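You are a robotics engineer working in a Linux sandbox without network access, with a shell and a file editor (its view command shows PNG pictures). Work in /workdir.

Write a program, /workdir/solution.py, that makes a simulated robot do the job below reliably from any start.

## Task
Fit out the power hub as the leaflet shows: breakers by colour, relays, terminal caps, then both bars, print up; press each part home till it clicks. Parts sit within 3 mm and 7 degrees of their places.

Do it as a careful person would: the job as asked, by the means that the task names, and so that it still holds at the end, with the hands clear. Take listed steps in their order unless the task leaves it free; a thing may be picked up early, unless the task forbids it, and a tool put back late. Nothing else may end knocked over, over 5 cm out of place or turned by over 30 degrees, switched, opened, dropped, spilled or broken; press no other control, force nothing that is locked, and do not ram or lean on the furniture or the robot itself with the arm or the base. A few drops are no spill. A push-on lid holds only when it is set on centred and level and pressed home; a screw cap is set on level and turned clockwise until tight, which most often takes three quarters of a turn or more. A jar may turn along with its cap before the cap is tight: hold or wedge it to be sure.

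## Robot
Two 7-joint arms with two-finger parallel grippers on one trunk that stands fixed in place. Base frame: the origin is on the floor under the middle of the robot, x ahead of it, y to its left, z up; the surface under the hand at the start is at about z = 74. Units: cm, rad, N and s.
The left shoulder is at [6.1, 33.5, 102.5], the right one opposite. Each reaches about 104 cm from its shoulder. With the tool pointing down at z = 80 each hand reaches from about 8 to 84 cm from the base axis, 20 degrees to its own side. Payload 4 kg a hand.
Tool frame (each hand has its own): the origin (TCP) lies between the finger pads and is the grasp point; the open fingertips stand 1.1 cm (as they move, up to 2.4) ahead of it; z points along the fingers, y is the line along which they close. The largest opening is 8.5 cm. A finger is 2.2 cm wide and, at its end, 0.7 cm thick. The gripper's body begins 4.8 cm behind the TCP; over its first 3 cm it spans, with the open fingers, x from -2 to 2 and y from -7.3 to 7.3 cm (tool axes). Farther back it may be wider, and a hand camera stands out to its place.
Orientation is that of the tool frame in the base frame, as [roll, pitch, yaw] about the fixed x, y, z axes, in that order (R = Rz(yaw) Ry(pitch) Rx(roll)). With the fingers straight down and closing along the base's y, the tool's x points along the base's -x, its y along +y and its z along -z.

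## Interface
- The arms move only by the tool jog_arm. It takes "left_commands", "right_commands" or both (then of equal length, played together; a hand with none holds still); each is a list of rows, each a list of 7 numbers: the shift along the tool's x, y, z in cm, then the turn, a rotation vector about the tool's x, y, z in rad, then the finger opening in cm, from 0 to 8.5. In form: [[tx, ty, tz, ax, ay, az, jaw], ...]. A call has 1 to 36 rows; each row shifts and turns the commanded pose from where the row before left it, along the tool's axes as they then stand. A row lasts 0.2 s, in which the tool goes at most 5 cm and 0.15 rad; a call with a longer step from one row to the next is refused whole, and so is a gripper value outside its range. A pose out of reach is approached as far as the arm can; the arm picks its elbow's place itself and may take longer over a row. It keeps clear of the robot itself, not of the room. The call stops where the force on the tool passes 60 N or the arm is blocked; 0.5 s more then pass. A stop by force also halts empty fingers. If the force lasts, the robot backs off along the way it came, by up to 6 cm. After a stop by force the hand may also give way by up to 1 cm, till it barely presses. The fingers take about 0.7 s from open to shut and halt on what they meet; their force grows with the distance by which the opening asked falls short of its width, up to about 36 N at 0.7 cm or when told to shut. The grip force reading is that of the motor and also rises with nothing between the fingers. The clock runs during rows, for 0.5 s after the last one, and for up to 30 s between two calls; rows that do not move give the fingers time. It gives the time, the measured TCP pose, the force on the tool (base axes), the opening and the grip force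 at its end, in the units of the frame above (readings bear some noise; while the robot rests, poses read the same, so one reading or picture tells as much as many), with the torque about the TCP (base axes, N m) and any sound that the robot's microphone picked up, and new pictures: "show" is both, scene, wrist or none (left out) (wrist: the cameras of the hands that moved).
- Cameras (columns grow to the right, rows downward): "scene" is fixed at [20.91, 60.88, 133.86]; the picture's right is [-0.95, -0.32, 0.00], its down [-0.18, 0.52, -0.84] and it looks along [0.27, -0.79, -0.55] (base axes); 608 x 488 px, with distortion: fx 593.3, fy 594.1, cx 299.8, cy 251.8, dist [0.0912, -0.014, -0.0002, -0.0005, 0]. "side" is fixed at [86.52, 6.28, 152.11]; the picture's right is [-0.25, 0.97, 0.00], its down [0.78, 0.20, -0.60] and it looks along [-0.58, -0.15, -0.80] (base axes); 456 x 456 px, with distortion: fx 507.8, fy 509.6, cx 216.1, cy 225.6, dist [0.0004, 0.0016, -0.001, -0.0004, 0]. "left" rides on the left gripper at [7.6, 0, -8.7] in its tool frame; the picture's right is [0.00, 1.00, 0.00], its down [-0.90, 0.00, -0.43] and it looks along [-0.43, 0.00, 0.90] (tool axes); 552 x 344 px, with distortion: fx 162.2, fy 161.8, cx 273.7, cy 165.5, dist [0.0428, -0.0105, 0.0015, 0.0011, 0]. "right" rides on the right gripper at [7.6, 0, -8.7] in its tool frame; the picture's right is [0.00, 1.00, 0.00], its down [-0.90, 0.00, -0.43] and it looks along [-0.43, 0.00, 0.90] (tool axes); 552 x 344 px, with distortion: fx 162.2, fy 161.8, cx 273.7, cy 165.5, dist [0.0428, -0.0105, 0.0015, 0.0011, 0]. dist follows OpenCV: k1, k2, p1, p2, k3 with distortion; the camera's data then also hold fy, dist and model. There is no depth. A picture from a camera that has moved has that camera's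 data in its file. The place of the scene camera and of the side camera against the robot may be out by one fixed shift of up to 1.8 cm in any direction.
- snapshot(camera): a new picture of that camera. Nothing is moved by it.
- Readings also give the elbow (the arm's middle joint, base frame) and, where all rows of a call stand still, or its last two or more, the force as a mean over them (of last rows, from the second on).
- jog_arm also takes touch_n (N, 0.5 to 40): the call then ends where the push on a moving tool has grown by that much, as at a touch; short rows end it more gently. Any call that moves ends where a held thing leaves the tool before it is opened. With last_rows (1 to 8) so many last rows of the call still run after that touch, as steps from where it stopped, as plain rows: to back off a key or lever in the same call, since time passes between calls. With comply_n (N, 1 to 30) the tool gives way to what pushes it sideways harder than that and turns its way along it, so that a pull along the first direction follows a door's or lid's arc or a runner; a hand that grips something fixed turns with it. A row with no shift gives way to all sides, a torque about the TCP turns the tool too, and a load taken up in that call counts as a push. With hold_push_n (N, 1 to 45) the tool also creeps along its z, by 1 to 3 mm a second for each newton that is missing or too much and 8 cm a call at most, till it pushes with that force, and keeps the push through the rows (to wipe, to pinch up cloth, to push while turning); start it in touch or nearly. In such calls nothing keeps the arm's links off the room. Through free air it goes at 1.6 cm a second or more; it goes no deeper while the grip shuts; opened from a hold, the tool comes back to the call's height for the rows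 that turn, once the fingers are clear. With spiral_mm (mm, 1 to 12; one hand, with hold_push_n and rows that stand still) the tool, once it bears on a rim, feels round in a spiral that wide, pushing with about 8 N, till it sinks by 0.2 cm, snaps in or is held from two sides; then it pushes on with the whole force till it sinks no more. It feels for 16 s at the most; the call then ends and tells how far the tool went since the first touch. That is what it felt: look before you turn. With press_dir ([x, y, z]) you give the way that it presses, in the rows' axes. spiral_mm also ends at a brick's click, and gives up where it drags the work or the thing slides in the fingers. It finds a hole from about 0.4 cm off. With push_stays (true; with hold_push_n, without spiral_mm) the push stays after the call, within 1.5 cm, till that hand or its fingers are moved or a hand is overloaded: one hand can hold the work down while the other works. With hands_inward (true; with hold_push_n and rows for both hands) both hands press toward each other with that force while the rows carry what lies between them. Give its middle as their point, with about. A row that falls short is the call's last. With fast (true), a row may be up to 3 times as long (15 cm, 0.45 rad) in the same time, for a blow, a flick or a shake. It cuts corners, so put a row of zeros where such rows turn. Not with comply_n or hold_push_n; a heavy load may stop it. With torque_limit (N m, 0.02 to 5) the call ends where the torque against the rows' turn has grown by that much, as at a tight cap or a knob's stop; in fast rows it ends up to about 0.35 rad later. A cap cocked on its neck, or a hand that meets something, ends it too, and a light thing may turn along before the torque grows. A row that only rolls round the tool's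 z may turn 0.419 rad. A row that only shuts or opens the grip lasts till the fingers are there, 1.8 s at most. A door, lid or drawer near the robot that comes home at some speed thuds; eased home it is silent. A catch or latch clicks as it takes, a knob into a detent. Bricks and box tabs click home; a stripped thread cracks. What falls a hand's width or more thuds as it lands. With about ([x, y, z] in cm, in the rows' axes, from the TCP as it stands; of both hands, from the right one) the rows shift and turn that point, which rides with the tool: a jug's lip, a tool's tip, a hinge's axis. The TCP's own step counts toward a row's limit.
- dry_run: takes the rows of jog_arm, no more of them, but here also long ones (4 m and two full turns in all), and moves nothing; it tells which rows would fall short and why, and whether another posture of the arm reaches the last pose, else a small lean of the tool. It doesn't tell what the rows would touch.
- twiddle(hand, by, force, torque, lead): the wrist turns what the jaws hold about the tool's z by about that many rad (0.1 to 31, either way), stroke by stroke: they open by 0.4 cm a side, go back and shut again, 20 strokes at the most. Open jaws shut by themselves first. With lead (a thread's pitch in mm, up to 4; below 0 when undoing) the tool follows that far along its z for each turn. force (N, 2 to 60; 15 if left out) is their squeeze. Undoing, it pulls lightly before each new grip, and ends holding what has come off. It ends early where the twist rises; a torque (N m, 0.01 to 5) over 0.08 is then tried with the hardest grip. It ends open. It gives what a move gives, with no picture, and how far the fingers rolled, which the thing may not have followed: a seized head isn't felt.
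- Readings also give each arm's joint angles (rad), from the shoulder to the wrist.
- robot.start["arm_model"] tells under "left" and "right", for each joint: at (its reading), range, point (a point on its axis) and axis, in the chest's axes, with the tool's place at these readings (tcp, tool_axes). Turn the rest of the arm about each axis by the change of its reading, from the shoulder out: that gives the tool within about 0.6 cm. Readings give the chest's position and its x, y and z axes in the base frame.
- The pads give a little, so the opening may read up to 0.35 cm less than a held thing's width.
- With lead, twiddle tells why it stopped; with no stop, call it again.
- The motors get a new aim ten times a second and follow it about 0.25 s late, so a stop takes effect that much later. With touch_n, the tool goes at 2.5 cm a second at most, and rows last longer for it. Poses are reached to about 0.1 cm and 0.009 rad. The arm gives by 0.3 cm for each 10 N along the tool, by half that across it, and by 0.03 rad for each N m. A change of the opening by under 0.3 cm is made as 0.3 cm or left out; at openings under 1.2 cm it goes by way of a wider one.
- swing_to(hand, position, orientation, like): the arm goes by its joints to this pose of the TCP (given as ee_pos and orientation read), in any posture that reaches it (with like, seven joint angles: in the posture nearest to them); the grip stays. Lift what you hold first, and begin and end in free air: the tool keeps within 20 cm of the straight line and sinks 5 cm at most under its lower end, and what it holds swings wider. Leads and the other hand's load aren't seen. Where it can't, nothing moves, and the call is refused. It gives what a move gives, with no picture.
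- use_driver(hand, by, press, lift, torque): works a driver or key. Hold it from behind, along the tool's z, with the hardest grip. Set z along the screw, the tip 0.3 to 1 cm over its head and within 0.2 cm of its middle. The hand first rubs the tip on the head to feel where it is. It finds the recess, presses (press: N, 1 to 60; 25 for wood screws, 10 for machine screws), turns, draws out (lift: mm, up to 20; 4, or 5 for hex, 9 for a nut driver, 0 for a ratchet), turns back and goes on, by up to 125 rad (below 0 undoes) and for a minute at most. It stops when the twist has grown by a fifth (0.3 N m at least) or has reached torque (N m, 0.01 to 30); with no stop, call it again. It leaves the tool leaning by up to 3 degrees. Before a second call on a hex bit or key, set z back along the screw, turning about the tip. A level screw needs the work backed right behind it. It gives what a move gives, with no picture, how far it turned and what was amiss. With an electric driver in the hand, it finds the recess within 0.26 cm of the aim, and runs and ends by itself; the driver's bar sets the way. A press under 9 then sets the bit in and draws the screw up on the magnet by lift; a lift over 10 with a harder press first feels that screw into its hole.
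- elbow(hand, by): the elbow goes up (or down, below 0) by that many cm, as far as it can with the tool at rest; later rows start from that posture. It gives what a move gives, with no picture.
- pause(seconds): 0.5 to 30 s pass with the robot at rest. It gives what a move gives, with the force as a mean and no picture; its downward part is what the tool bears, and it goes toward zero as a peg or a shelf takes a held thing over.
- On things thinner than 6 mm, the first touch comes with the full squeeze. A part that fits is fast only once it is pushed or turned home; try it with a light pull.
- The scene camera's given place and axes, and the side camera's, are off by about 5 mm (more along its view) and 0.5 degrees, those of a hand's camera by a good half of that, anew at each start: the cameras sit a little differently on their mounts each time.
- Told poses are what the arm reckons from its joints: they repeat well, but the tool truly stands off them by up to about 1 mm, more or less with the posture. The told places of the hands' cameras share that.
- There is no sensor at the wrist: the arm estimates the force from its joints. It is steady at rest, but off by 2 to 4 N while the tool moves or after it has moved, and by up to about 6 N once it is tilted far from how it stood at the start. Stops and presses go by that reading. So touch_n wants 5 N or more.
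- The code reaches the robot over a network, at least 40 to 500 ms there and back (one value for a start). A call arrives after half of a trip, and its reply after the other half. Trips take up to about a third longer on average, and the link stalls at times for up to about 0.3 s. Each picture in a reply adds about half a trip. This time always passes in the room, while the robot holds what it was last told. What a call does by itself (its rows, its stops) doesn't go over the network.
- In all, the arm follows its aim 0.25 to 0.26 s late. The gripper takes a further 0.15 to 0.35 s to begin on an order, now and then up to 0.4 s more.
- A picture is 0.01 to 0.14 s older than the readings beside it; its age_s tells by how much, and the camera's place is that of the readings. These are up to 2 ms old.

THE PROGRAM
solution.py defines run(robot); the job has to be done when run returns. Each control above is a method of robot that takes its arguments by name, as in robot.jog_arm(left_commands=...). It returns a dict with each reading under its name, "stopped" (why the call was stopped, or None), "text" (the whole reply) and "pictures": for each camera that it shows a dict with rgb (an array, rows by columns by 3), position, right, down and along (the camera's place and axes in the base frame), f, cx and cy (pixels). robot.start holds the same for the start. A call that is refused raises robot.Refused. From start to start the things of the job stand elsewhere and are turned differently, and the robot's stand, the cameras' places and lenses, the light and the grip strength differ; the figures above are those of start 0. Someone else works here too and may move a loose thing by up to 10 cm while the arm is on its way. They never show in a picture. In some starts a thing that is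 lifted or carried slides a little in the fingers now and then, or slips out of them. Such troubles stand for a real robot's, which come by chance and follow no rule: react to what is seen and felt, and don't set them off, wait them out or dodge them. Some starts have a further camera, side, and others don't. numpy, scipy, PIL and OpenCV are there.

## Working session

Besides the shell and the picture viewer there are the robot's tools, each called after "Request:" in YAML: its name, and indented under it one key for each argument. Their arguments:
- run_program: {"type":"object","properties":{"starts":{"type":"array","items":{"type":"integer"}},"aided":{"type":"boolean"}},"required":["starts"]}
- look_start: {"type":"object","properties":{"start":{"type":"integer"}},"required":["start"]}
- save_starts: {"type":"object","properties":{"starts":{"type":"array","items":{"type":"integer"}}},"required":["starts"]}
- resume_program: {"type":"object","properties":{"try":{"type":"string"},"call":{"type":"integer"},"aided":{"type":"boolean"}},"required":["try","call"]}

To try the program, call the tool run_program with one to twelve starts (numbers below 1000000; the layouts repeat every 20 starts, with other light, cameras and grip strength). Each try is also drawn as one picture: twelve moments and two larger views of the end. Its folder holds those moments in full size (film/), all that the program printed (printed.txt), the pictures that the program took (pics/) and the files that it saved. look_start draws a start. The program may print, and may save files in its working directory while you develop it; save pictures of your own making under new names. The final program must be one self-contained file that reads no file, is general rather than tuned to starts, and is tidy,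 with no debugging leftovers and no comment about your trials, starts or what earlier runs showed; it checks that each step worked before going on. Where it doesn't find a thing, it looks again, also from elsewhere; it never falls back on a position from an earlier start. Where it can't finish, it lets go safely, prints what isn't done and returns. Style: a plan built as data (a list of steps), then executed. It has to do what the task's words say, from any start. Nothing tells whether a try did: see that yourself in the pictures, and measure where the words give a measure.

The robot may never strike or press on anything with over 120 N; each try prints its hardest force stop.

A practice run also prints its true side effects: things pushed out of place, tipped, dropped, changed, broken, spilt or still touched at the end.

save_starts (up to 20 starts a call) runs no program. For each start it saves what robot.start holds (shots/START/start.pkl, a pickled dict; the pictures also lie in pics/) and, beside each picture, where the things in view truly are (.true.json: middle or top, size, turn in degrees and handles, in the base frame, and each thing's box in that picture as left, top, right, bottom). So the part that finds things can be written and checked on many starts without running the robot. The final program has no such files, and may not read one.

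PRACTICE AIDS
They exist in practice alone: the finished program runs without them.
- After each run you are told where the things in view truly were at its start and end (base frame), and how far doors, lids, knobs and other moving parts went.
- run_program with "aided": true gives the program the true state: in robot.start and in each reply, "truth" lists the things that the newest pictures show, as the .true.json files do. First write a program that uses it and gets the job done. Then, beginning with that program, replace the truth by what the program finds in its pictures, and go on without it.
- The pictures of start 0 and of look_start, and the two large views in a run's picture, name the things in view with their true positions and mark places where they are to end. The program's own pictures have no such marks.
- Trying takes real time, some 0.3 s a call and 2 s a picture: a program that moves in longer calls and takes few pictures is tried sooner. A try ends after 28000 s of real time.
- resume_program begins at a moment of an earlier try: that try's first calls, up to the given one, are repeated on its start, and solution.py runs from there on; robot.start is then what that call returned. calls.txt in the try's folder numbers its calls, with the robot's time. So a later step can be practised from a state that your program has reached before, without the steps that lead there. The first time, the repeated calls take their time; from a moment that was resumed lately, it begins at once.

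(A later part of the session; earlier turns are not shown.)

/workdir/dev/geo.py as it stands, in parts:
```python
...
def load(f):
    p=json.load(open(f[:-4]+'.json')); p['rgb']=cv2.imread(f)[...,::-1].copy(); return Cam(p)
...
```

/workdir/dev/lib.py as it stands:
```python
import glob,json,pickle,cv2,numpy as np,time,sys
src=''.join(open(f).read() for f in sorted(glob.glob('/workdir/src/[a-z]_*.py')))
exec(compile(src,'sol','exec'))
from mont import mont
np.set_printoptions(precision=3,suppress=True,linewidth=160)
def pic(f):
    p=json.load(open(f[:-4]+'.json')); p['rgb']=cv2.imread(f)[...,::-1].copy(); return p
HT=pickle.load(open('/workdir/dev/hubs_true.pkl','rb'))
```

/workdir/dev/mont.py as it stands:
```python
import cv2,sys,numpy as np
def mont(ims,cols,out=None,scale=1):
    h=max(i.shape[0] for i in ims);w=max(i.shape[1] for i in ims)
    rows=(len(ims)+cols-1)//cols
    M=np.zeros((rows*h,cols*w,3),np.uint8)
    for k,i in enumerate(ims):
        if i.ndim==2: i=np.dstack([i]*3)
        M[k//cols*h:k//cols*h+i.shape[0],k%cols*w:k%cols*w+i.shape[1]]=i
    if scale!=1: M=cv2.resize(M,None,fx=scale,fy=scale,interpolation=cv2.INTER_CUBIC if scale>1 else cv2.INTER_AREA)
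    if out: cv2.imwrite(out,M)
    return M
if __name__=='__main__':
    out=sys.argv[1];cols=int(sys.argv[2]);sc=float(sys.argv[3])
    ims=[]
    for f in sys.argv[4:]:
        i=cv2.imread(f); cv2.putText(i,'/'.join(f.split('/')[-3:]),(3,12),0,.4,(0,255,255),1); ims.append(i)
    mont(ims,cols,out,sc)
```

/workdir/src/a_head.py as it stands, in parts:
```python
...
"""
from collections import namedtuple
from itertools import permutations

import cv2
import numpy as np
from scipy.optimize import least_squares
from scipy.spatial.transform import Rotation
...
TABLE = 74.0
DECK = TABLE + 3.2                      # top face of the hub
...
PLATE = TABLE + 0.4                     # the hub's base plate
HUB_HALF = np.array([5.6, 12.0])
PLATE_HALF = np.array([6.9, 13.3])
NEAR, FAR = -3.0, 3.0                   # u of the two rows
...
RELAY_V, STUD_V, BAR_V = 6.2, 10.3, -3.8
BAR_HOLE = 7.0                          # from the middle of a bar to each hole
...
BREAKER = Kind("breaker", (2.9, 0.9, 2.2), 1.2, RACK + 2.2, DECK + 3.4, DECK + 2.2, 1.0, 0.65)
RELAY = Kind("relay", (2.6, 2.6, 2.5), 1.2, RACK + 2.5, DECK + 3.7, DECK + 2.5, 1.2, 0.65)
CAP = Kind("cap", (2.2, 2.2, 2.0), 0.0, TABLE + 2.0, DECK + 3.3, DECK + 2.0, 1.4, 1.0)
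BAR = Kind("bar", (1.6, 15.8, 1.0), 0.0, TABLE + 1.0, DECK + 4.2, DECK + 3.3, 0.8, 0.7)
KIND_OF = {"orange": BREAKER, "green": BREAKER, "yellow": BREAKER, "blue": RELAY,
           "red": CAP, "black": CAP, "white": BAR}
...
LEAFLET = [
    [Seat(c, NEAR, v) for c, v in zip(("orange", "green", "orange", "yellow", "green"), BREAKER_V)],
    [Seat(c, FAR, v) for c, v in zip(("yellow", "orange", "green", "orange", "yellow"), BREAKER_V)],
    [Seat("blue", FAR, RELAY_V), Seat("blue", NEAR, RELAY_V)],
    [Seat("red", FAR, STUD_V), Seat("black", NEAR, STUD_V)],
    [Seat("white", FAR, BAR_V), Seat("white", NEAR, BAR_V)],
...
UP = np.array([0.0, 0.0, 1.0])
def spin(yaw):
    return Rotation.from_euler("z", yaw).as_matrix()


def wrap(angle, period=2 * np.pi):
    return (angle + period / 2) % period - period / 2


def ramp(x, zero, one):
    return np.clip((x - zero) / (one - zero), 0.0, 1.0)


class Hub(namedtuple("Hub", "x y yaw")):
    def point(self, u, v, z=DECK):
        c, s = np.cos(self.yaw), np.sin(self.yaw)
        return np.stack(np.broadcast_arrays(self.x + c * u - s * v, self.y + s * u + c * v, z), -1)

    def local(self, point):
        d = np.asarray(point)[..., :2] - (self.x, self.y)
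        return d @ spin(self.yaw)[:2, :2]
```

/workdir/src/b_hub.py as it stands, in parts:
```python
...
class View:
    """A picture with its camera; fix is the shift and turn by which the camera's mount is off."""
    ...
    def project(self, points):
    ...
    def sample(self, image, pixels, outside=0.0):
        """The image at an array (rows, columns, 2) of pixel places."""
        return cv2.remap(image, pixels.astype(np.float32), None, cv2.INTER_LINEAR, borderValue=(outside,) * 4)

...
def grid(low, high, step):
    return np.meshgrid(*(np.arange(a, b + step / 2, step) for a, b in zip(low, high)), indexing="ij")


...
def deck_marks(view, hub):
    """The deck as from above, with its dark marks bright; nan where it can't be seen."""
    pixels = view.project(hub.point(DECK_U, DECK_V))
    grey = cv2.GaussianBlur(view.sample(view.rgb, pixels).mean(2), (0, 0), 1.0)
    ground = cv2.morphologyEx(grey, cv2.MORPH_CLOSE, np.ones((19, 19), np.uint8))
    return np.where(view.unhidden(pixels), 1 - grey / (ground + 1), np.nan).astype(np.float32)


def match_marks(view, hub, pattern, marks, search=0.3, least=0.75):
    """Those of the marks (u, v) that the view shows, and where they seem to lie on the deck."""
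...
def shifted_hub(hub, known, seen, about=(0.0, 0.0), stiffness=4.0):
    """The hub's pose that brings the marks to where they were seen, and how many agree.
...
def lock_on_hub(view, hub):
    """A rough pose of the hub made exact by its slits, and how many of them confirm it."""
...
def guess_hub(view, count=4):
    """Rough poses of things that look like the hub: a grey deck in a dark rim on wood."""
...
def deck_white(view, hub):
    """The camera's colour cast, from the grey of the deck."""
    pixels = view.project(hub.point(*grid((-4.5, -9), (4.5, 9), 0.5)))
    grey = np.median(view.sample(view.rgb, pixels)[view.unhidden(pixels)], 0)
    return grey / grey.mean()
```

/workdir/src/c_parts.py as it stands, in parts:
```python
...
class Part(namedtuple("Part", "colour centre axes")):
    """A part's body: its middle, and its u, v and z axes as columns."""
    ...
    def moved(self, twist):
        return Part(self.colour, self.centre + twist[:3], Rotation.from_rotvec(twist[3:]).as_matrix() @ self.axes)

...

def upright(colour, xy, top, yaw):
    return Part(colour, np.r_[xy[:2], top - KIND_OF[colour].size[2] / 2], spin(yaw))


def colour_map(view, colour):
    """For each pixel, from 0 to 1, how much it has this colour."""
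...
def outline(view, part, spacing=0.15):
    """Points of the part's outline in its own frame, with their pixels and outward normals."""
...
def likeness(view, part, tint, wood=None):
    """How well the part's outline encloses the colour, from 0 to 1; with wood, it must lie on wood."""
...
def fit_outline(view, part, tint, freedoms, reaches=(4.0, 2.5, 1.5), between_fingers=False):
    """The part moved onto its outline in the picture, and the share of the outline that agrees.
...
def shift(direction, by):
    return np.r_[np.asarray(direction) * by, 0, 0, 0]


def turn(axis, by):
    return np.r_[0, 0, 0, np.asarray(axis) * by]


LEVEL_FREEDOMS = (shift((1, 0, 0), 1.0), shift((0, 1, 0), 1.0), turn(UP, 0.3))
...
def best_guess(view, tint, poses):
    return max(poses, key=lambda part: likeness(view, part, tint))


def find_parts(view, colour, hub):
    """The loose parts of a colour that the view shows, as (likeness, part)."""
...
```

```bash
cd /workdir; cat > src/d_arm.py <<'E'


# ------------------------------------------------------------------ the arms

TIP = 2.4                               # from the TCP to the ends of the fingers
FINGER_HALF = 1.1
CAMERA = np.array([7.6, 0.0, -8.7])     # in the tool's frame
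GAZE = np.array([-0.154, 0.0, 0.988])   # toward the middle of what the camera sees past the fingers
SHOULDER = np.array([6.1, 33.5, 102.5])
WRIST, REACH = 31.0, 71.5               # from the TCP back to the wrist; from there to the shoulder
TWIST = (0.15, 5.3)                     # what the last joint allows, from the arm's own bearing
CRUISE = 87.0                           # height of the TCP at which a held part clears everything
WIDE = 8.5


class Trouble(Exception):
    """A step didn't work."""


class Pose(namedtuple("Pose", "at yaw lean")):
    """The tool's pose; yaw counts whole turns, lean tips the fingers ahead about their closing line."""

    @property
    def axes(self):
        return Rotation.from_euler("ZY", (self.yaw, -self.lean)).as_matrix() * (-1, 1, -1)

    def place(self, points):
        return self.at + np.asarray(points) @ self.axes.T

    def shifted(self, by):
        return self._replace(at=self.at + by)

    def at_height(self, z):
        return self._replace(at=np.r_[self.at[:2], z])


def pose_with(tool_point, place, yaw, lean):
    """The pose that puts a point of the tool at a place."""
    return Pose(place - Pose(np.zeros(3), yaw, lean).place(tool_point), yaw, lean)


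class Arm:
    def __init__(self, robot, hand):
        self.robot, self.hand = robot, hand
        self.side = 1 if hand == "left" else -1
        self.shoulder = robot.start["chest position"] + SHOULDER * (1, self.side, 0)
        self.fix, self.white = np.zeros(6), np.ones(3)
        self.hub = self.deck_pattern = None
        self.reply, self.jaw, self.yaw = robot.start, WIDE, 0.0
        self.heard = []

    def reading(self, name):
        return np.asarray(self.reply[f"{self.hand}_{name}"], float)

    @property
    def axes(self):
        return Rotation.from_euler("xyz", self.reading("orientation")).as_matrix()

    @property
    def pose(self):
        axes = self.axes
        yaw = self.yaw + wrap(np.arctan2(-axes[0, 1], axes[1, 1]) - self.yaw)
        return Pose(self.reading("ee_pos"), yaw, np.arcsin(axes[:, 2] @ spin(yaw)[:, 0]))

    @property
    def gap(self):
        return float(self.reading("finger_gap"))

    @property
    def force(self):
        return self.reading("mean force" if f"{self.hand}_mean force" in self.reply else "contact_force")

    def reachable(self, pose, highest=CRUISE):
        """The pose with its yaw wound as the wrist can take it, or None if the arm can't get there."""
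        wrist = pose.at_height(max(pose.at[2], highest)).place((0, 0, -WRIST)) - self.shoulder
        bearing = np.arctan2(wrist[1], wrist[0])
        twist = (self.side * (pose.yaw - bearing)) % (2 * np.pi)
        if np.linalg.norm(wrist) > REACH or not TWIST[0] <= twist <= TWIST[1]:
            return None
        return pose._replace(yaw=bearing + self.side * twist)

    def viewpoint(self, target, distance, yaw):
        """A pose in reach from which the camera sees the target, with about this yaw."""
        for more in (0.0, 0.3, 0.6, 0.9):
            for lean in (0.0, 0.1, -0.1, 0.2, -0.2, 0.3, -0.3, 0.4, -0.4, 0.5):
                pose = self.reachable(pose_with(CAMERA + distance * GAZE, target, self.side * (yaw + more), lean))
                if pose:
                    return pose
        return None

    def play(self, rows, **options):
        for first in range(0, len(rows), 36):
            last = first + 36 >= len(rows)
            chunk = [[float(x) for x in row] for row in rows[first:first + 36]]
            extras = {k: x for k, x in options.items() if last or k != "show"}
            self.reply = self.robot.jog_arm(**{f"{self.hand}_commands": chunk}, **extras)
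            self.heard += re.findall(r"snap|pop|click|thud", "".join(re.findall(r"heard:.*", self.reply["text"])))
            if self.reply["stopped"]:
                break
        return self.reply["stopped"]

    def still(self, count=1):
        return [[0, 0, 0, 0, 0, 0, self.jaw]] * count

    def step(self, by, pace=4.5):
        """Rows that shift the tool's aim by a vector of the base frame."""
        count = max(int(np.ceil(np.linalg.norm(by) / pace)), 1)
        return [[*(np.asarray(by) @ self.axes / count), 0, 0, 0, self.jaw]] * count

    def path(self, poses, pace=4.5):
        """Rows from where the tool stands through the poses, with a rest at each."""
        start, axes, rows = self.pose, self.axes, []
        for end in poses:
            shift_by, yaw_by, lean_by = (b - a for a, b in zip(start, end))
            count = int(np.ceil(max(np.linalg.norm(shift_by) / pace, (abs(yaw_by) + abs(lean_by)) / 0.135, 1)))
            for share in np.arange(1, count + 1) / count:
                ahead = Pose(start.at, start.yaw + share * yaw_by, start.lean + share * lean_by).axes
                rows.append([*(shift_by @ axes / count), *Rotation.from_matrix(axes.T @ ahead).as_rotvec(), self.jaw])
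                axes = ahead
            rows += self.still()
            start = end
        return rows

    def move(self, *poses, pace=4.5, **options):
        rows, begun = self.path(poses, pace), self.pose.yaw
        stopped = self.play(rows, **options)
        self.yaw = poses[-1].yaw if not stopped else self.yaw_by_wrist(begun)
        return stopped

    def yaw_by_wrist(self, near):
        """The yaw, with its whole turns, after a move that was cut short."""
        self.yaw = near
        pose = self.pose
        wrist = pose.place((0, 0, -WRIST)) - self.shoulder
        middle = np.arctan2(wrist[1], wrist[0]) + self.side * np.mean(TWIST)
        return middle + wrap(pose.yaw - middle)

    def travel(self, goal, **options):
        """Go up, across and down to the goal."""
        here = self.pose
        near = np.linalg.norm((goal.at - here.at)[:2]) < 1.0 and abs(goal.yaw - here.yaw) < 0.2
        way = [] if near else [end.at_height(CRUISE) for end in (here, goal) if end.at[2] < CRUISE - 0.5]
        stopped = self.move(*way, goal, **options)
        if stopped:
            raise Trouble(f"the {self.hand} arm was stopped: {stopped}")
        if np.linalg.norm(self.pose.at - goal.at) > 1.5:
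            raise Trouble(f"the {self.hand} arm fell short of its goal")

    def settle(self, goal, within=0.045):
        """Take up what the arm still lacks of the goal."""
        for _ in range(4):
            here = self.pose
            lack = np.abs(goal.at - here.at) / (1, 1, 2)
            if lack.max() < within and abs(goal.yaw - here.yaw) < 0.006:
                return
            self.move(goal)

    def open_to(self, jaw):
        self.jaw = jaw
        self.play(self.still(2))

    def view(self):
        """The picture that came with the last move, else a new one."""
        pictures = self.reply.get("pictures") or {}
        if self.hand not in pictures:
            pictures = self.robot.snapshot(camera=self.hand)["pictures"]
        return View(pictures[self.hand], self.fix, self.white)


# ------------------------------------------------------------------ choosing a grip

Box = namedtuple("Box", "centre axes half")
Grip = namedtuple("Grip", "cost arm part pick put width")
ROOM_TO_TAKE, ROOM_TO_LET_GO = 1.0, 0.5     # opening beyond the part's width


def box_of(part):
    return Box(part.centre, part.axes, np.array(part.kind.size) / 2)


def hub_boxes(hub):
    def box(u, v, half, top):
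        return Box(hub.point(u, v, (TABLE + top) / 2), spin(hub.yaw), np.r_[half, (top - TABLE) / 2])

    posts = [box(u, BAR_V + end, (r, r), top) for u in (NEAR, FAR) for end in (-BAR_HOLE, BAR_HOLE)
             for r, top in ((0.55, DECK + 2.3), (0.3, DECK + 3.2))]
    return posts + [box(0, 0, HUB_HALF, DECK), box(0, 0, PLATE_HALF, PLATE), box(0, BAR_V, (6.3, 5.9), DECK - 0.4)]


def seated(hub, seat):
    return upright(seat.colour, hub.point(seat.u, seat.v), KIND_OF[seat.colour].home, hub.yaw)


def hand_points(gap):
    """Points on the fingers and the camera, in the tool's frame."""
    profile = ((0, 0.7), (0.5, 0.85), (1.0, 1.03), (1.5, 1.25), (2.0, 1.43), (2.5, 1.52), (3.5, 1.7), (5, 3), (7, 4.5))
    fingers = [(x, side * (gap / 2 + share * thick), TIP - height) for height, thick in profile
               for x in (-FINGER_HALF, -0.55, 0, 0.55, FINGER_HALF) for side in (-1, 1) for share in (0, 0.5, 1)]
    return np.array(fingers + [CAMERA + (x, y, 2.3) for x in (-2.5, 0, 2.5) for y in (-3, -1, 1, 3)])


def clearance(points, boxes):
    least = np.inf
    for box in boxes:
        beyond = np.abs((points - box.centre) @ box.axes) - box.half
        least = min(least, (np.linalg.norm(np.maximum(beyond, 0), axis=1) + np.minimum(beyond.max(1), 0)).min())
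    return least


def grip_pose(part, heading, lean, offset):
    """The pose in which the fingers hold an upright part, offset along it from its middle."""
    depth = part.kind.bite - FINGER_HALF * abs(np.sin(lean))
    return pose_with((0, 0, TIP), part.top - depth * UP + offset * spin(heading)[:, 0], heading, lean)


def grips(arm, part, goal, obstacles):
    """The ways in which the arm can take an upright part and lead it to its goal."""
    kind, half_turns = part.kind, (0, np.pi)
    if kind is CAP:
        around = np.arange(12) * np.pi / 6
        choices = [(around, around, kind.size[1], 0.0)]
    else:
        turns = {BREAKER: (0,), RELAY: (0, 1), BAR: (1,)}[kind]
        offsets = (0, 1.5, -1.5, 3, -3, 4.5, -4.5, 6, -6) if kind is BAR else (0,)
        choices = [([part.yaw + k * np.pi / 2 + h for h in half_turns],
                    [goal.yaw + k * np.pi / 2 + h for h in half_turns], kind.size[1 - k], offset)
                   for k in turns for offset in offsets]
    led_in = goal._replace(centre=goal.centre + UP * (kind.mouth - kind.home - kind.enter))

    def best_end(body, headings, lean, offset, points):
        near = [box for box in obstacles if np.linalg.norm(box.centre - body.centre) < 20 + box.half.max()]
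        ends = []
        for pose in filter(None, (arm.reachable(grip_pose(body, heading, lean, offset)) for heading in headings)):
            room = clearance(pose.place(points), near)
            if room > -0.05:
                ends.append((5 * ramp(room, 0.7, 0.0) + 0.2 * abs(pose.yaw), pose))
        return min(ends, key=lambda end: end[0], default=None)

    for lean in sorted(np.arange(-0.5, 0.51, 0.05).round(2), key=abs):
        for taking, leaving, width, offset in choices:
            put = best_end(led_in, leaving, lean, offset, hand_points(width + ROOM_TO_LET_GO))
            pick = put and best_end(part, taking, lean, offset, hand_points(width + ROOM_TO_TAKE))
            if pick:
                yield Grip(pick[0] + put[0] + 12 * abs(lean) + 0.4 * abs(offset), arm, part, pick[1], put[1], width)
E
python3 - <<'E'
import re
s=open('/workdir/src/a_head.py').read()
s=s.replace("from collections import namedtuple\nfrom itertools import permutations\n","import re\nfrom collections import namedtuple\n")
s=s.replace("from scipy.optimize import least_squares","from scipy.optimize import least_squares, linear_sum_assignment")
s=s.replace("DECK + 3.7, DECK + 2.5, 1.2, 0.65)","DECK + 3.7, DECK + 2.5, 1.0, 0.65)").replace("DECK + 3.3, DECK + 2.0, 1.4, 1.0)","DECK + 3.3, DECK + 2.0, 1.2, 0.8)")
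open('/workdir/src/a_head.py','w').write(s)
E
cd dev; cat > t5.py <<'E'
from lib import *
COL={'relay':'blue','retaining bar':'white'}
col=lambda t:COL.get(t['name'],t['name'].split()[0])
class R: pass
for s in map(int,sys.argv[1:]):
    S=pickle.load(open(f'../shots/{s}/start.pkl','rb')); P=S['pictures']; hub=Hub(*HT[s],0)
    r=R(); r.start=S; arms=[Arm(r,'left'),Arm(r,'right')]
    T={}
    for k in P:
        for t in json.load(open(f'../shots/{s}/pics/000_{k}.true.json'))['things']: T[tuple(t['centre'])]=t
    parts=[upright(col(t),np.array(t['centre']),KIND_OF[col(t)].rest,np.radians(t['yaw'])+np.pi/2) for t in T.values()]
    racks=[Box(np.r_[p.centre[:2],TABLE+.95],p.axes,np.array([2.2,2.9,.95])) for p in parts if p.kind in (BREAKER,RELAY)]
    todo=[x for g in LEAFLET for x in g]; done=[]; out=[]; t0=time.time()
    while todo:
        seat=todo[0]; seats=[x for x in todo if x.colour==seat.colour]; ps=[p for p in parts if p.colour==seat.colour]
        def best(p,x):
            obs=hub_boxes(hub)+racks+[box_of(q) for q in parts+done if q is not p]
            b=None
            for a in arms:
                for g in grips(a,p,seated(hub,x),obs):
                    if b and 12*abs(g.pick.lean)>b.cost: break
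                    if not b or g.cost<b.cost: b=g
            return b
        tab=[[best(p,x) for p in ps] for x in seats]
        i,j=linear_sum_assignment([[g.cost if g else 99 for g in row] for row in tab]); g=tab[0][j[0]]
        out.append(f"{seat.colour[0]}:{g.arm.hand[0]} {g.cost:.1f} l{g.pick.lean:.2f} {g.pick.yaw:.1f}>{g.put.yaw:.1f}" if g else seat.colour+' NONE')
        parts=[p for p in parts if p is not ps[j[0]]]; done.append(seated(hub,seat)); todo=todo[1:]
    print(s,round(time.time()-t0,1),' | '.join(out))
E
python3 t5.py 0 8 9 15 16 17 18 4
```

```text
0 5.5 o:r 5.0 l-0.00 -1.6>0.0 | g:l 2.4 l-0.00 1.6>0.0 | o:r 2.4 l-0.00 -1.6>0.0 | y:r 2.4 l-0.00 -1.6>0.0 | g:r 5.0 l-0.00 -1.6>0.0 | y:r 5.0 l-0.00 -1.6>0.0 | o:r 2.4 l-0.00 -1.6>0.0 | g:l 2.4 l-0.00 1.6>0.0 | o:r 2.4 l-0.00 -1.6>0.0 | y:l 5.0 l-0.00 1.6>0.0 | b:l 0.3 l-0.00 0.0>1.6 | b:r 0.9 l-0.00 -3.1>-1.6 | r:l 0.3 l-0.00 0.0>1.0 | b:l 0.3 l-0.00 0.0>1.0 | w:r 2.0 l-0.00 -1.2>-1.6 | w:l 2.0 l-0.00 1.4>1.6
8 5.6 o:l 5.0 l-0.00 1.8>0.0 | g:l 2.5 l-0.00 1.8>0.0 | o:r 2.4 l-0.00 -1.4>0.0 | y:r 2.4 l-0.00 -1.5>0.0 | g:r 4.9 l-0.00 -1.5>0.0 | y:l 5.8 l0.10 1.8>0.0 | o:l 4.3 l0.15 1.8>0.0 | g:r 3.0 l0.05 -1.5>0.0 | o:r 2.4 l-0.00 -1.5>0.0 | y:r 4.9 l-0.00 -1.5>0.0 | b:l 1.0 l-0.05 0.2>1.6 | b:r 1.5 l-0.05 -3.1>-1.6 | r:l 0.3 l-0.00 0.0>1.0 | b:l 0.3 l-0.00 0.0>1.0 | w:r 2.8 l-0.10 -1.6>-1.6 | w:r 2.0 l-0.00 -1.5>-1.6
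9 7.6 o:l 5.0 l-0.00 1.7>0.0 | g:r 2.4 l-0.00 -1.4>0.0 | o:r 2.4 l-0.00 -1.5>0.0 | y:r 2.4 l-0.00 -1.4>0.0 | g:l 5.0 l-0.00 1.7>0.0 | y:r 4.9 l-0.00 -1.4>0.0 | o:l 2.5 l-0.00 1.7>0.0 | g:r 2.4 l-0.00 -1.4>0.0 | o:r 2.4 l-0.00 -1.4>0.0 | y:r 4.9 l-0.00 -1.5>0.0 | b:l 0.3 l-0.00 0.1>1.6 | b:r 0.9 l-0.00 -2.9>-1.6 | r:l 0.3 l-0.00 0.0>1.0 | b:l 0.3 l-0.00 0.0>1.0 | w:l 9.7 l-0.10 1.6>1.6 | w:l 2.0 l-0.00 1.2>1.6
15 7.0 o:l 5.0 l-0.00 1.7>0.0 | g:r 2.4 l-0.00 -1.5>0.0 | o:r 2.4 l-0.00 -1.5>0.0 | y:r 2.4 l-0.00 -1.5>0.0 | g:l 5.0 l-0.00 1.6>0.0 | y:l 5.0 l-0.00 1.6>0.0 | o:l 2.4 l-0.00 1.6>0.0 | g:l 2.4 l-0.00 1.6>0.0 | o:l 2.5 l-0.00 1.7>0.0 | y:l 5.0 l-0.00 1.6>0.0 | b:r 0.3 l-0.00 -0.0>-1.6 | b:l 0.3 l-0.00 0.1>1.6 | r:l 0.3 l-0.00 0.0>1.0 | b:r 0.3 l-0.00 0.0>-1.0 | w:r 3.7 l0.05 -1.4>-1.6 | w:r 2.0 l-0.00 -1.2>-1.6
16 4.6 o:l 6.7 l0.20 1.7>0.0 | g:l 5.5 l0.25 1.7>0.0 | o:r 2.5 l-0.00 -1.8>0.0 | y:r 2.5 l-0.00 -1.8>0.0 | g:r 5.0 l-0.00 -1.8>0.0 | y:l 8.3 l0.35 1.7>0.0 | o:l 7.9 l-0.40 1.7>3.1 | g:r 4.3 l0.15 -1.8>0.0 | o:r 4.8 l-0.15 -1.4>-3.1 | y:r 5.8 l0.10 -1.8>0.0 | b:r 7.3 l0.25 -1.8>0.0 | b:l 3.4 l-0.20 3.3>1.6 | r:l 3.4 l-0.25 0.0>2.1 | b:l 0.9 l-0.05 0.0>1.6 | w:r 5.4 l-0.40 -1.4>-1.6 | w:r 2.1 l-0.00 -1.7>-1.6
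17 5.2 o:l 5.2 l0.05 1.8>0.0 | g:l 3.7 l0.10 1.8>0.0 | o:l 4.3 l0.15 1.8>0.0 | y:r 2.4 l-0.00 -1.6>0.0 | g:r 5.0 l-0.00 -1.6>0.0 | y:l 6.7 l0.20 1.8>0.0 | o:r 2.4 l-0.00 -1.4>0.0 | g:r 2.4 l-0.00 -1.6>0.0 | o:r 2.4 l-0.00 -1.6>0.0 | y:r 5.0 l-0.00 -1.6>0.0 | b:r 3.3 l-0.20 -3.2>-1.6 | b:l 0.4 l-0.00 0.2>1.6 | r:l 1.0 l-0.05 0.0>2.1 | b:r 0.3 l-0.00 0.0>-1.0 | w:r 2.1 l-0.00 -1.7>-1.6 | w:r 2.1 l-0.00 -1.7>-1.6
18 5.3 o:l 5.0 l-0.00 1.7>0.0 | g:r 2.4 l-0.00 -1.6>0.0 | o:l 2.5 l-0.00 1.7>0.0 | y:r 2.4 l-0.00 -1.6>0.0 | g:r 4.9 l-0.00 -1.4>0.0 | y:r 4.9 l-0.00 -1.4>0.0 | o:r 2.4 l-0.00 -1.4>0.0 | g:r 2.4 l-0.00 -1.6>0.0 | o:r 2.4 l-0.00 -1.6>0.0 | y:r 5.0 l-0.00 -1.6>0.0 | b:l 0.3 l-0.00 0.1>1.6 | b:r 0.9 l-0.00 -3.1>-1.6 | r:l 0.3 l-0.00 0.0>1.0 | b:l 0.3 l-0.00 0.0>1.0 | w:r 2.0 l-0.00 -1.3>-1.6 | w:l 2.0 l-0.00 1.1>1.6
4 6.8 o:l 4.9 l-0.00 1.3>0.0 | g:l 2.4 l-0.00 1.3>0.0 | o:l 2.4 l-0.00 1.3>0.0 | y:l 2.4 l-0.00 1.3>0.0 | g:l 4.9 l-0.00 1.3>0.0 | y:l 4.9 l-0.00 1.3>0.0 | o:l 2.4 l-0.00 1.3>0.0 | g:l 2.4 l-0.00 1.3>0.0 | o:l 2.4 l-0.00 1.3>0.0 | y:l 4.9 l-0.00 1.3>0.0 | b:r 0.4 l-0.00 -0.3>-1.6 | b:l 0.9 l-0.00 2.8>1.6 | r:l 0.3 l-0.00 0.0>1.0 | b:l 0.3 l-0.00 0.0>1.0 | w:l 4.3 l0.05 1.6>1.6 | w:l 2.1 l-0.00 1.6>1.6
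```

```bash
cd /workdir; python3 - <<'E'
s=open('src/d_arm.py').read()
s=s.replace("WRIST, REACH = 31.0, 71.5               # from the TCP back to the wrist; from there to the shoulder",
"WRIST = 31.0                            # from the TCP back to the wrist\nREACH = (28.0, 71.5)                    # from the shoulder to the wrist")
old=s[s.index("        wrist = pose.at_height(max(pose.at[2], highest))"):s.index("        return pose._replace(yaw=bearing")]
s=s.replace(old,'''        wrist = pose.place((0, 0, -WRIST)) - self.shoulder
        raised = wrist + UP * max(CRUISE - pose.at[2], 0)
        bearing = np.arctan2(wrist[1], wrist[0])
        twist = (self.side * (pose.yaw - bearing)) % (2 * np.pi)
        if np.linalg.norm(wrist) < REACH[0] or np.linalg.norm(raised) > REACH[1] or not TWIST[0] <= twist <= TWIST[1]:
            return None
''').replace("def reachable(self, pose, highest=CRUISE):","def reachable(self, pose):")
s=s.replace("                if pose:\n                    return pose\n        return None","                if pose and pose.at[2] > CRUISE - 2.5:\n                    return pose\n        return None")
s=s.replace("        self.heard = []\n","        self.heard, self.parked = [], False\n")
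s=s.replace("""                ends.append((5 * ramp(room, 0.7, 0.0) + 0.2 * abs(pose.yaw), pose))""","""                across = max(-arm.side * pose.at[1], 0)
                ends.append((5 * ramp(room, 0.7, 0.0) + 0.2 * abs(pose.yaw) + 0.003 * across ** 2, pose))""")
open('src/d_arm.py','w').write(s)
E
cat > src/e_job.py <<'E'


# ------------------------------------------------------------------ the job

LOOKOUTS = ((57, 0), (69, 0), (46, 0), (60, 14), (60, -14))
HUB_VIEWS = ((0.0, 17), (0.9, 24), (1.6, 17), (3.1, 19))        # yaw, distance
BENCH_VIEWS = ((-19, 14), (-4, 19))                             # u, and v to the arm's own side
LOOK = 4.5                                                      # height of the last look over a grip
HOPS = ((0, 0), (0, 0.14), (0, -0.14), (0.22, 0), (-0.22, 0), (0.2, 0.15), (-0.2, -0.15), (0.2, -0.15),
        (-0.2, 0.15), (0, 0.3), (0, -0.3), (0.42, 0), (-0.42, 0))
HARDEST_PRESS = 48.0


class Job:
    def __init__(self, robot):
        self.arms = [Arm(robot, "left"), Arm(robot, "right")]
        self.hub = self.active = None
        self.loose, self.racks, self.fitted = [], [], []

    # -- taking turns

    def park(self, arm):
        if not arm.parked:
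            yaw = arm.side * np.clip(arm.side * arm.pose.yaw, 0.5, 3.2)
            arm.travel(Pose(np.array([36.0, arm.side * 38.0, 104.0]), yaw, 0.0))
            arm.parked = True

    def use(self, arm):
        for other in self.arms:
            if other is not arm:
                self.park(other)
        self.active, arm.parked = arm, False

    def look(self, arm, target, distance, yaw=0.0):
        pose = arm.viewpoint(target, distance, yaw)
        if pose is None:
            return None
        self.use(arm)
        arm.travel(pose, show="wrist")
        return arm.view()

    # -- getting to know the bench

    def find_hub(self):
        for arm in self.arms:
            for x, y in LOOKOUTS:
                view = self.look(arm, np.array([x, y, DECK]), 37)
                if view:
                    hub, count = max((lock_on_hub(view, guess) for guess in guess_hub(view)), key=lambda lock: lock[1])
                    print("hub", hub, count)  #dev
                    if count >= 12:
                        view = self.look(arm, hub.point(0, 0), 22) or view
                        near = [Hub(*hub.point(0, v)[:2], hub.yaw) for v in (0, -2.4, 2.4)]
                        hub, count = max((lock_on_hub(view, guess) for guess in near), key=lambda lock: lock[1])
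                        print("  close", hub, count)  #dev
                        if count >= 18:
                            self.hub = hub
                            return
        raise Trouble("the hub wasn't found")

    def calibrate(self, index):
        """Learn how a hand's camera sits, and what the deck looks like to it."""
        arm = self.arms[index]
        views = [self.look(arm, self.hub.point(0, 0), distance, yaw) for yaw, distance in HUB_VIEWS]
        pictures = [view.picture for view in views if view]
        found = calibrate(pictures, self.hub)
        if found is None:
            raise Trouble(f"the {arm.hand} camera's views of the hub don't agree")
        arm.fix, arm.hub = found
        self.hub = arm.hub
        arm.white = deck_white(View(pictures[0], arm.fix), arm.hub)
        marks = np.ma.masked_invalid([deck_marks(View(picture, arm.fix), arm.hub) for picture in pictures])
        arm.deck_pattern = np.ma.median(marks, 0).filled(0).astype(np.float32)
        print("cal", arm.hand, arm.fix.round(3), np.round(arm.hub, 3), arm.white.round(2))  #dev

    def wanted(self, colour):
        return [seat for group in LEAFLET for seat in group if seat.colour == colour and seat not in self.fitted]

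    def note_parts(self, view):
        """Add what the view shows to the list of loose parts."""
        for colour in filter(self.wanted, KIND_OF):
            for score, part in find_parts(view, colour, self.hub):
                if score < 0.3 or (np.abs(self.hub.local(part.centre)) < PLATE_HALF).all():
                    continue
                worth = score * ramp(np.linalg.norm(part.centre - view.origin), 90, 25)
                same = [old for old in self.loose
                        if old.part.colour == colour and np.linalg.norm(old.part.centre - part.centre) < 2.0]
                if all(old.worth < worth for old in same):
                    self.loose = [old for old in self.loose if not any(old is x for x in same)]
                    self.loose.append(Sighting(worth, part))

    def survey(self, index):
        arm = self.arms[index]
        for u, v in BENCH_VIEWS:
            view = self.look(arm, self.hub.point(u, arm.side * v, RACK), 27)
            if view:
                self.note_parts(view)
        self.racks = [Box(np.r_[part.centre[:2], (TABLE + RACK) / 2], part.axes, np.array([2.2, 2.9, (RACK - TABLE) / 2]))
                      for colour in KIND_OF for part in self.candidates(colour) if part.kind.blades]
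        print("loose", [(x.part.colour, round(x.worth, 2), *x.part.centre[:2].round(1).tolist(), round(np.degrees(x.part.yaw))) for x in self.loose])  #dev

    def candidates(self, colour):
        ranked = sorted((seen for seen in self.loose if seen.part.colour == colour), key=lambda seen: -seen.worth)
        return [seen.part for seen in ranked[:len(self.wanted(colour))]]

    def forget(self, part):
        self.loose = [seen for seen in self.loose if seen.part is not part]

    def obstacles(self, but=None):
        parts = [part for colour in KIND_OF for part in self.candidates(colour) if part is not but]
        parts += [seated(self.hub, seat) for seat in self.fitted]
        return hub_boxes(self.hub) + self.racks + [box_of(part) for part in parts]

    # -- taking a part

    def best_grip(self, part, seat):
        best, obstacles = None, self.obstacles(but=part)
        for arm in self.arms:
            for grip in grips(arm, part, seated(self.hub, seat), obstacles):
                grip = grip._replace(cost=grip.cost + (0.0 if arm is self.active else 1.0))
                if best and LEAN_COST * abs(grip.pick.lean) > best.cost:
                    break
                if not best or grip.cost < best.cost:
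                    best = grip
        return best

    def choose(self, seat):
        """The part for this seat that leaves the other seats of its colour parts in reach."""
        parts = self.candidates(seat.colour)
        if not parts:
            raise Trouble(f"no {seat.colour} part is in sight")
        seats = [seat] + [other for other in self.wanted(seat.colour) if other != seat][:len(parts) - 1]
        table = [[self.best_grip(part, other) for part in parts] for other in seats]
        order = linear_sum_assignment([[grip.cost if grip else 99.0 for grip in row] for row in table])[1]
        if not table[0][order[0]]:
            raise Trouble(f"no {seat.colour} part can be gripped")
        return table[0][order[0]]

    def approach(self, seat):
        """Bring a hand over a part for the seat and see from there how it stands."""
        grip = self.choose(seat)
        for _ in range(4):
            arm, stance = grip.arm, grip.pick.shifted(LOOK * UP)
            self.use(arm)
            arm.jaw = grip.width + ROOM_TO_TAKE
            arm.travel(stance, show="wrist")
            score, part = look_closely(arm.view(), grip.part)
            print(f"  look {arm.hand} {score:.2f} moved {(part.centre - grip.part.centre).round(2)} {np.degrees(part.yaw - grip.part.yaw):.1f} at {part.centre.round(2)} yaw {np.degrees(part.yaw):.1f}")  #dev
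            self.forget(grip.part)
            if score < 0.4:
                raise Trouble(f"the {seat.colour} part isn't where it was")
            self.loose.append(Sighting(1 + score, part))
            grip = self.best_grip(part, seat)
            if grip is None:
                raise Trouble(f"the {seat.colour} part can't be gripped")
            if grip.arm is arm and np.linalg.norm((grip.pick.at - stance.at)[:2]) < 1.0 and (
                    abs(grip.pick.yaw - stance.yaw) < 0.2):
                break
        return grip

    def take(self, grip):
        arm = grip.arm
        arm.jaw = grip.width + ROOM_TO_TAKE
        arm.travel(grip.pick.shifted((grip.part.kind.bite + 1.5) * UP))
        if arm.move(grip.pick, pace=0.6, touch_n=10):
            raise Trouble("the fingers met something on the way down")
        arm.settle(grip.pick, within=0.07)
        arm.open_to(0.0)
        print(f"  grip gap {arm.gap} off {(arm.pose.at - grip.pick.at).round(2)} F {arm.force} lean {grip.pick.lean} yaw {grip.pick.yaw:.2f}>{grip.put.yaw:.2f} cost {grip.cost:.1f}")  #dev
        if abs(arm.gap - grip.width) > 0.25:
            raise Trouble(f"the fingers closed to {arm.gap} cm instead of {grip.width}")
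        self.forget(grip.part)
        held = in_hand(grip, arm.pose)
        if arm.move(arm.pose.shifted(2.0 * UP), pace=0.7):
            raise Trouble("the part didn't come up")
        return held

    # -- putting it in

    def line_up(self, grip, held, seat):
        """Carry the part over its seat; the pose that leads it in, from how both are seen there."""
        arm, kind = grip.arm, held.kind
        arm.travel(grip.put.shifted((kind.enter + 1.0) * UP), show="wrist")
        view, here = arm.view(), arm.pose
        expected = Part(held.colour, here.at + arm.axes @ held.centre, arm.axes @ held.axes)
        part, agreeing = look_at_held(view, expected, arm.axes)
        known, seen = match_marks(view, arm.hub, arm.deck_pattern, SLITS + PRINTS)
        hub, count = shifted_hub(arm.hub, known, seen, (seat.u, seat.v)) if len(known) >= 4 else (arm.hub, 0)
        print(f"  held {agreeing:.2f} shift {((part.centre - expected.centre) @ arm.axes).round(2)} turn {(Rotation.from_matrix(part.axes @ expected.axes.T).as_rotvec() @ arm.axes).round(3)} marks {count}/{len(known)} {(hub.point(seat.u, seat.v) - arm.hub.point(seat.u, seat.v))[:2].round(2)} {hub.yaw - arm.hub.yaw:.3f}")  #dev
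        return leading_pose(here, part, seated(hub if count >= 4 else arm.hub, seat))

    def lead_in(self, arm, put, kind):
        """Lower the held part into its seat, feeling round for it if it stands on the rim."""
        drop = kind.enter + 0.3
        for hop in HOPS:
            above = put.shifted(spin(self.hub.yaw) @ np.r_[hop, drop])
            arm.settle(above)
            sink = arm.pose.at[2] - put.at[2]
            if arm.play(arm.step(-sink * UP, pace=0.3) + arm.still(3)):
                raise Trouble("the part was stopped on its way in")
            lag = arm.pose.at[2] - put.at[2]
            print(f"  lead {hop} lag {lag:.2f} off {(arm.pose.at - above.at)[:2].round(2)} F {arm.force}")  #dev
            if lag < kind.enter - 0.3:
                if lag > 0.1:
                    arm.play(arm.step(lag * UP))
                return
            arm.play(arm.step(sink * UP, pace=0.5))
        raise Trouble("the part didn't find its seat")

    def let_go(self, arm, width, kind):
        arm.jaw = width + ROOM_TO_LET_GO
        arm.play(arm.still(2) + arm.step((kind.bite + 0.8) * UP, pace=0.6))

    def pressing_pose(self, seat):
        """An arm, and its pose with the shut fingertips on the middle of the seated part."""
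        part, obstacles, points = seated(self.hub, seat), self.obstacles(), hand_points(0.0)
        options = []
        for arm in self.arms:
            top = seated(arm.hub, seat).top
            for lean in np.arange(-0.5, 0.51, 0.05):
                edge = (np.clip(lean / 0.1, -1, 1) * (FINGER_HALF - 0.2), 0, TIP)
                for yaw in part.yaw + np.arange(4) * np.pi / 2:
                    pose = arm.reachable(pose_with(edge, top, yaw, lean))
                    if pose and clearance(pose.place(points) + 0.4 * UP, obstacles) > 0.15:
                        away = abs(pose.yaw - arm.pose.yaw) + (0 if arm is self.active else 5)
                        options.append((LEAN_COST * abs(lean) + 2 * away, arm, pose))
        if not options:
            raise Trouble("the part can't be pressed")
        return min(options, key=lambda option: option[0])[1:]

    def press(self, seat):
        """Press on the part, harder and harder till it clicks; whether it did."""
        arm, pose = self.pressing_pose(seat)
        self.use(arm)
        arm.jaw = 0.0
        arm.travel(pose.shifted(1.6 * UP))
        arm.heard.clear()
        pushed, log = 0.0, []
        for by in (arm.pose.at[2] - pose.at[2] + 0.3, 0.55, 0.55, 0.45, 0.35, 0.25, 0.2):
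            stopped = arm.play(arm.step(-by * UP, pace=0.45) + arm.still(2))
            pushed += by
            log.append(f"{arm.pose.at[2] - pose.at[2]:.2f}/{arm.force[2]:.0f}")  #dev
            if stopped or "snap" in arm.heard or arm.force[2] > HARDEST_PRESS:
                break
        print("  press", *log, arm.heard, stopped or "", f"lean {pose.lean:.2f} off {(arm.pose.at - pose.at)[:2].round(2)}")  #dev
        arm.play(arm.step((pushed + 0.5) * UP, pace=0.9))
        return "snap" in arm.heard

    def fit(self, seat):
        print("==", seat)  #dev
        grip = self.approach(seat)
        arm, kind = grip.arm, grip.part.kind
        held = self.take(grip)
        put = self.line_up(grip, held, seat)
        arm.heard.clear()
        self.lead_in(arm, put, kind)
        self.let_go(arm, grip.width, kind)
        print("  heard", arm.heard) if arm.heard else None  #dev
        clicked = "snap" in arm.heard and "pop" not in arm.heard
        self.fitted.append(seat)
        if not self.press(seat) and not clicked:
            print("  NO CLICK")  #dev

    def withdraw(self):
        for arm in self.arms:
            self.park(arm)


def make_plan():
    plan = [("find the hub", Job.find_hub, ())]
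    for index, side in enumerate(("left", "right")):
        plan.append((f"sight the hub with the {side} camera", Job.calibrate, (index,)))
        plan.append((f"find the parts on the {side}", Job.survey, (index,)))
    for seat in (seat for group in LEAFLET for seat in group):
        row = "near" if seat.u == NEAR else "far"
        plan.append((f"fit the {seat.colour} {KIND_OF[seat.colour].name} at {seat.v} in the {row} row", Job.fit, (seat,)))
    return plan + [("take the hands away", Job.withdraw, ())]


def run(robot):
    job, plan = Job(robot), make_plan()
    for done, (name, action, arguments) in enumerate(plan):
        try:
            action(job, *arguments)
        except Trouble as trouble:
            print(f"Could not {name}: {trouble}")
            arm = job.active  #dev
            print("   ", arm.reply["text"][-300:] if arm.reply["stopped"] else "")  #dev
            robot.snapshot(camera=arm.hand)  #dev
            arm.move(arm.pose.at_height(92), show="both")  #dev
            return
    print("The hub is fitted out.")
E
python3 - <<'E'
s=open('/workdir/src/d_arm.py').read()
s=s.replace("ROOM_TO_TAKE, ROOM_TO_LET_GO = 1.0, 0.5     # opening beyond the part's width","ROOM_TO_TAKE, ROOM_TO_LET_GO = 1.0, 0.5     # opening beyond the part's width\nLEAN_COST = 12.0")
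s=s.replace("put[0] + 12 * abs(lean)","put[0] + LEAN_COST * abs(lean)")
s+='''

def in_hand(grip, pose):
    """The part in the tool's frame, once the fingers have centred and squared it."""
    part = grip.part
    square = 0.0 if part.kind is CAP else wrap(pose.yaw - part.yaw, np.pi / 2)
    return Part(part.colour, (part.centre - pose.at) @ pose.axes * (1, 0, 1), pose.axes.T @ spin(square) @ part.axes)


def leading_pose(pose, part, goal):
    """The tool's pose that has the part, held as it is seen, upright and led into its goal."""
    kind = part.kind
    heading = spin(pose.yaw)[:, 0]
    yaw = pose.yaw + (0.0 if kind is CAP else wrap(goal.yaw - part.yaw, np.pi))
    lean = pose.lean + np.arcsin(part.axes[:, 2] @ heading)
    foot = np.array([0, 0, -kind.size[2] / 2 - kind.blades])
    target = goal.place(foot) + UP * (kind.mouth - kind.home - kind.enter)
    return pose_with((part.place(foot) - pose.at) @ pose.axes, target, yaw, lean)
'''
open('/workdir/src/d_arm.py','w').write(s)
s=open('/workdir/src/c_parts.py').read()
s=s.replace('def upright(colour','Sighting = namedtuple("Sighting", "worth part")\n\n\ndef upright(colour')
s+='''

def relay_by_its_print(view, part):
    """The relay turned so that the two lines printed on it run along its v axis."""
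    a, b = grid((-1, -1), (1, 1), 0.05)
    top = view.project(part.place(np.dstack([a, b, np.full(a.shape, RELAY.size[2] / 2)])))
    red = view.sample(view.rgb, top)[..., 0]
    lines_along_v = red.mean(1).std() > red.mean(0).std()
    return part if lines_along_v else part.moved(turn(UP, np.pi / 2))


def look_closely(view, part):
    """A part that was seen from afar, as a near view shows it: (likeness, part)."""
    tint = colour_map(view, part.colour)
    spins = {BREAKER: (0, -0.3, 0.3, -0.6, 0.6), RELAY: (0, -0.4, 0.4), CAP: (0,), BAR: (0,)}[part.kind]
    shifts = np.dstack(grid((-0.8, -0.8), (0.8, 0.8), 0.4)).reshape(-1, 2)
    part = best_guess(view, tint, [part.moved(np.r_[by, 0, 0, 0, 0]) for by in shifts])
    part = best_guess(view, tint, [part.moved(turn(UP, by)) for by in spins])
    part, _ = fit_outline(view, part, tint, LEVEL_FREEDOMS)
    if part.kind is RELAY:
        part = relay_by_its_print(view, part)
    return likeness(view, part, tint), part


def look_at_held(view, part, tool):
    """The held part as the view shows it, and the share of its outline that agrees."""
    x, y, z = tool.T
    freedoms = (shift(x, 0.15), shift(y, 0.03), shift(z, 0.06), turn(y, 0.01), turn(UP, 0.005))
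    return fit_outline(view, part, colour_map(view, part.colour), freedoms, (3.0, 2.0, 1.5), between_fingers=True)
'''
open('/workdir/src/c_parts.py','w').write(s)
E
cat > dev/harness.py <<'E'


import pickle as _pickle, traceback as _tb
_run = run
class _Spy:
    def __init__(s, robot):
        s._r = robot; s.start = robot.start; s.Refused = robot.Refused; s.log = []; s.n = 0; s.last = robot.start
    def __getattr__(s, name):
        def call(**k):
            r = getattr(s._r, name)(**k); s.n += 1
            s.log.append((s.n, name, k, {a: b for a, b in r.items() if a != 'pictures'}))
            if 'clock' in r: s.last = r
            odd = [x for x in r['text'].split('\n') if not x.startswith(('left_', 'right_', 'chest', 'clock', 'left joints', 'right joints', 'heard: snap', 'truth'))]
            if r.get('stopped') or (odd and name == 'jog_arm' and not r.get('pictures')): print('    !', s.n, r.get('stopped'), odd[:3])
            if r.get('truth'):
                hand = 'left' if 'left_commands' in k or k.get('camera') == 'left' else 'right'
                p = np.array(s.last[hand + '_ee_pos']) - [0, 0, 3]
                t = min(r['truth'], key=lambda t: np.linalg.norm(np.array(t['centre']) - p))
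                if np.linalg.norm(np.array(t['centre']) - p) < 7: print('    T', s.n, t['name'], t['centre'], t['yaw'], t['tilt'], 'tcp', s.last[hand + '_ee_pos'])
            return r
        return call
def run(robot):
    spy = _Spy(robot)
    try: _run(spy)
    except Exception: print(_tb.format_exc())
    finally:
        _pickle.dump(spy.log, open('log.pkl', 'wb')); print('calls', spy.n, 'clock', spy.last['clock'])
E
cat > dev/build.py <<'E'
import glob,sys
src=''.join(open(f).read() for f in sorted(glob.glob('/workdir/src/[a-z]_*.py')))
if sys.argv[1]=='final': src=''.join(l for l in src.splitlines(True) if not l.rstrip().endswith('#dev'))
else: src+=open('/workdir/dev/harness.py').read()
compile(src,'s','exec'); open('/workdir/solution.py','w').write(src); print(len(src.splitlines()),'lines')
E
python3 dev/build.py dev
cd dev; cat > t6.py <<'E'
from lib import *
import re
fs=sorted(f for f in glob.glob('../runs/008_start0/pics/*.png') if '000_' not in f)
T=[]
for k in ('left','right','scene','side'): T+=json.load(open(f'../shots/0/pics/000_{k}.true.json'))['things']
J=[('orange',50,17),('green',42,17),('orange',46,17),('yellow',44,-27),('green',36,-27),('yellow',38,17),('orange',34,17),('green',32,-27),('orange',48,-27),('yellow',40,-27),('blue',54,-27),('blue',55,17),('red',35,9),('black',32,-17),('white',41,-8),('white',33,-4)]
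hub=Hub(52.5,-6,0); fix={}
for h in('left','right'):
    ps=[pic(f) for f in sorted(glob.glob(f'../runs/004_start0/pics/*{h}.png')) if '000_' not in f]
    r=calibrate(ps,hub); print(h,len(ps),r); fix[h]=(r[0],deck_white(View(ps[0],r[0]),r[1])) if r else (np.zeros(6),np.ones(3))
for i,(c,x,y) in enumerate(J):
    t=min(T,key=lambda t:np.hypot(t['centre'][0]-x,t['centre'][1]-y)); f=fs[5*i]; h='left' if 'left' in f else 'right'
    v=View(pic(f),*fix[h]); p0=upright(c,np.array(t['centre']),KIND_OF[c].rest,np.radians(t['yaw'])+np.pi/2)
    t0=time.time(); s,p=look_closely(v,p0.moved(np.r_[.4,-.3,0,0,0,.25 if c!='white' else .02]))
    print(c,round(s,2),(p.centre-p0.centre).round(2),round(np.degrees(wrap(p.yaw-p0.yaw,np.pi)),1),round(time.time()-t0,2))
E
python3 t6.py
```

```text
1082 lines
left 0 None
right 17 (array([-0.139,  0.094, -0.506,  0.001, -0.   ,  0.001]), Hub(x=np.float64(52.3672492320485), y=np.float64(-5.9967534515921495), yaw=np.float64(0.0011418413927858152)))
orange 0.74 [ 0.1  -0.01  0.  ] 0.9 0.03
green 0.75 [0.01 0.78 0.  ] 4.0 0.04
orange 0.75 [0.06 0.03 0.  ] -0.4 0.03
yellow 0.0 [nan nan nan] nan 0.03
green 0.0 [nan nan nan] nan 0.03
yellow 0.76 [ 0.08 -0.01  0.  ] -0.1 0.03
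orange 0.8 [0.02 0.05 0.  ] 1.5 0.03
green 0.0 [nan nan nan] nan 0.03
orange 0.0 [nan nan nan] nan 0.03
yellow 0.0 [nan nan nan] nan 0.03
blue 0.0 [nan nan nan] nan 0.03
blue 0.76 [-0.03  0.72  0.  ] 10.1 0.05
red 0.79 [ 0.07 -0.14  0.  ] 8.5 0.04
black 0.0 [nan nan nan] nan 0.03
white 0.0 [nan nan nan] nan 0.03
white 0.0 [nan nan nan] nan 0.03
numpy/_core/fromnumeric.py:3860: RuntimeWarning: Mean of empty slice.
  return _methods._mean(a, axis=axis, dtype=dtype,
numpy/_core/_methods.py:136: RuntimeWarning: invalid value encountered in divide
  ret = um.true_divide(
sol:355: RuntimeWarning: invalid value encountered in divide
```

```bash
cd /workdir/dev; cat >> lib.py <<'E'
def draw(v,parts,zoom=5,r=45,cols=((0,255,0),(255,0,255),(255,255,0)),tint=None):
    c=v.project(parts[0].centre).round().astype(int)
    im=v.picture['rgb'][...,::-1] if tint is None else np.dstack([(tint*255).astype(np.uint8)]*3)
    M=np.array([[zoom,0,-(c[0]-r)*zoom+(zoom-1)/2],[0,zoom,-(c[1]-r)*zoom+(zoom-1)/2]],float)
    o=cv2.warpAffine(np.ascontiguousarray(im),M,(2*r*zoom,)*2,flags=cv2.INTER_CUBIC)
    for p,k in zip(parts,cols):
        for q in outline(v,p,.1)[1]: cv2.circle(o,tuple(int(round(x)) for x in M@np.r_[q,1]),1,k,-1)
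    return o
E
sed -i 's/deck_white(View(ps\[0\],r\[0\]),r\[1\])/deck_white(View(ps[5],r[0]),r[1])/' t6.py
cat >> t6.py <<'E'
    ims=globals().setdefault('ims',[]); ims+=[draw(v,[p0,p],4,28 if c!='white' else 28)]; ims+=[draw(v,[p0,p],4,28,tint=colour_map(v,c))]
mont(ims,8,'../v/a.png')
E
python3 t6.py
```

```text
left 0 None
right 17 (array([-0.139,  0.094, -0.506,  0.001, -0.   ,  0.001]), Hub(x=np.float64(52.3672492320485), y=np.float64(-5.9967534515921495), yaw=np.float64(0.0011418413927858152)))
orange 0.74 [ 0.1  -0.01  0.  ] 0.9 0.04
green 0.75 [0.01 0.78 0.  ] 4.0 0.03
orange 0.75 [0.06 0.03 0.  ] -0.4 0.03
yellow 0.0 [nan nan nan] nan 0.03
green 0.0 [nan nan nan] nan 0.03
yellow 0.76 [ 0.08 -0.01  0.  ] -0.1 0.03
orange 0.8 [0.02 0.05 0.  ] 1.5 0.03
green 0.0 [nan nan nan] nan 0.03
orange 0.0 [nan nan nan] nan 0.03
yellow 0.0 [nan nan nan] nan 0.03
blue 0.0 [nan nan nan] nan 0.03
blue 0.76 [-0.03  0.72  0.  ] 10.1 0.03
red 0.79 [ 0.07 -0.14  0.  ] 8.5 0.04
black 0.0 [nan nan nan] nan 0.04
white 0.0 [nan nan nan] nan 0.03
white 0.0 [nan nan nan] nan 0.03
numpy/_core/fromnumeric.py:3860: RuntimeWarning: Mean of empty slice.
  return _methods._mean(a, axis=axis, dtype=dtype,
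numpy/_core/_methods.py:136: RuntimeWarning: invalid value encountered in divide
  ret = um.true_divide(
sol:355: RuntimeWarning: invalid value encountered in divide
/workdir/dev/lib.py:11: RuntimeWarning: invalid value encountered in cast
  im=v.picture['rgb'][...,::-1] if tint is None else np.dstack([(tint*255).astype(np.uint8)]*3)
```

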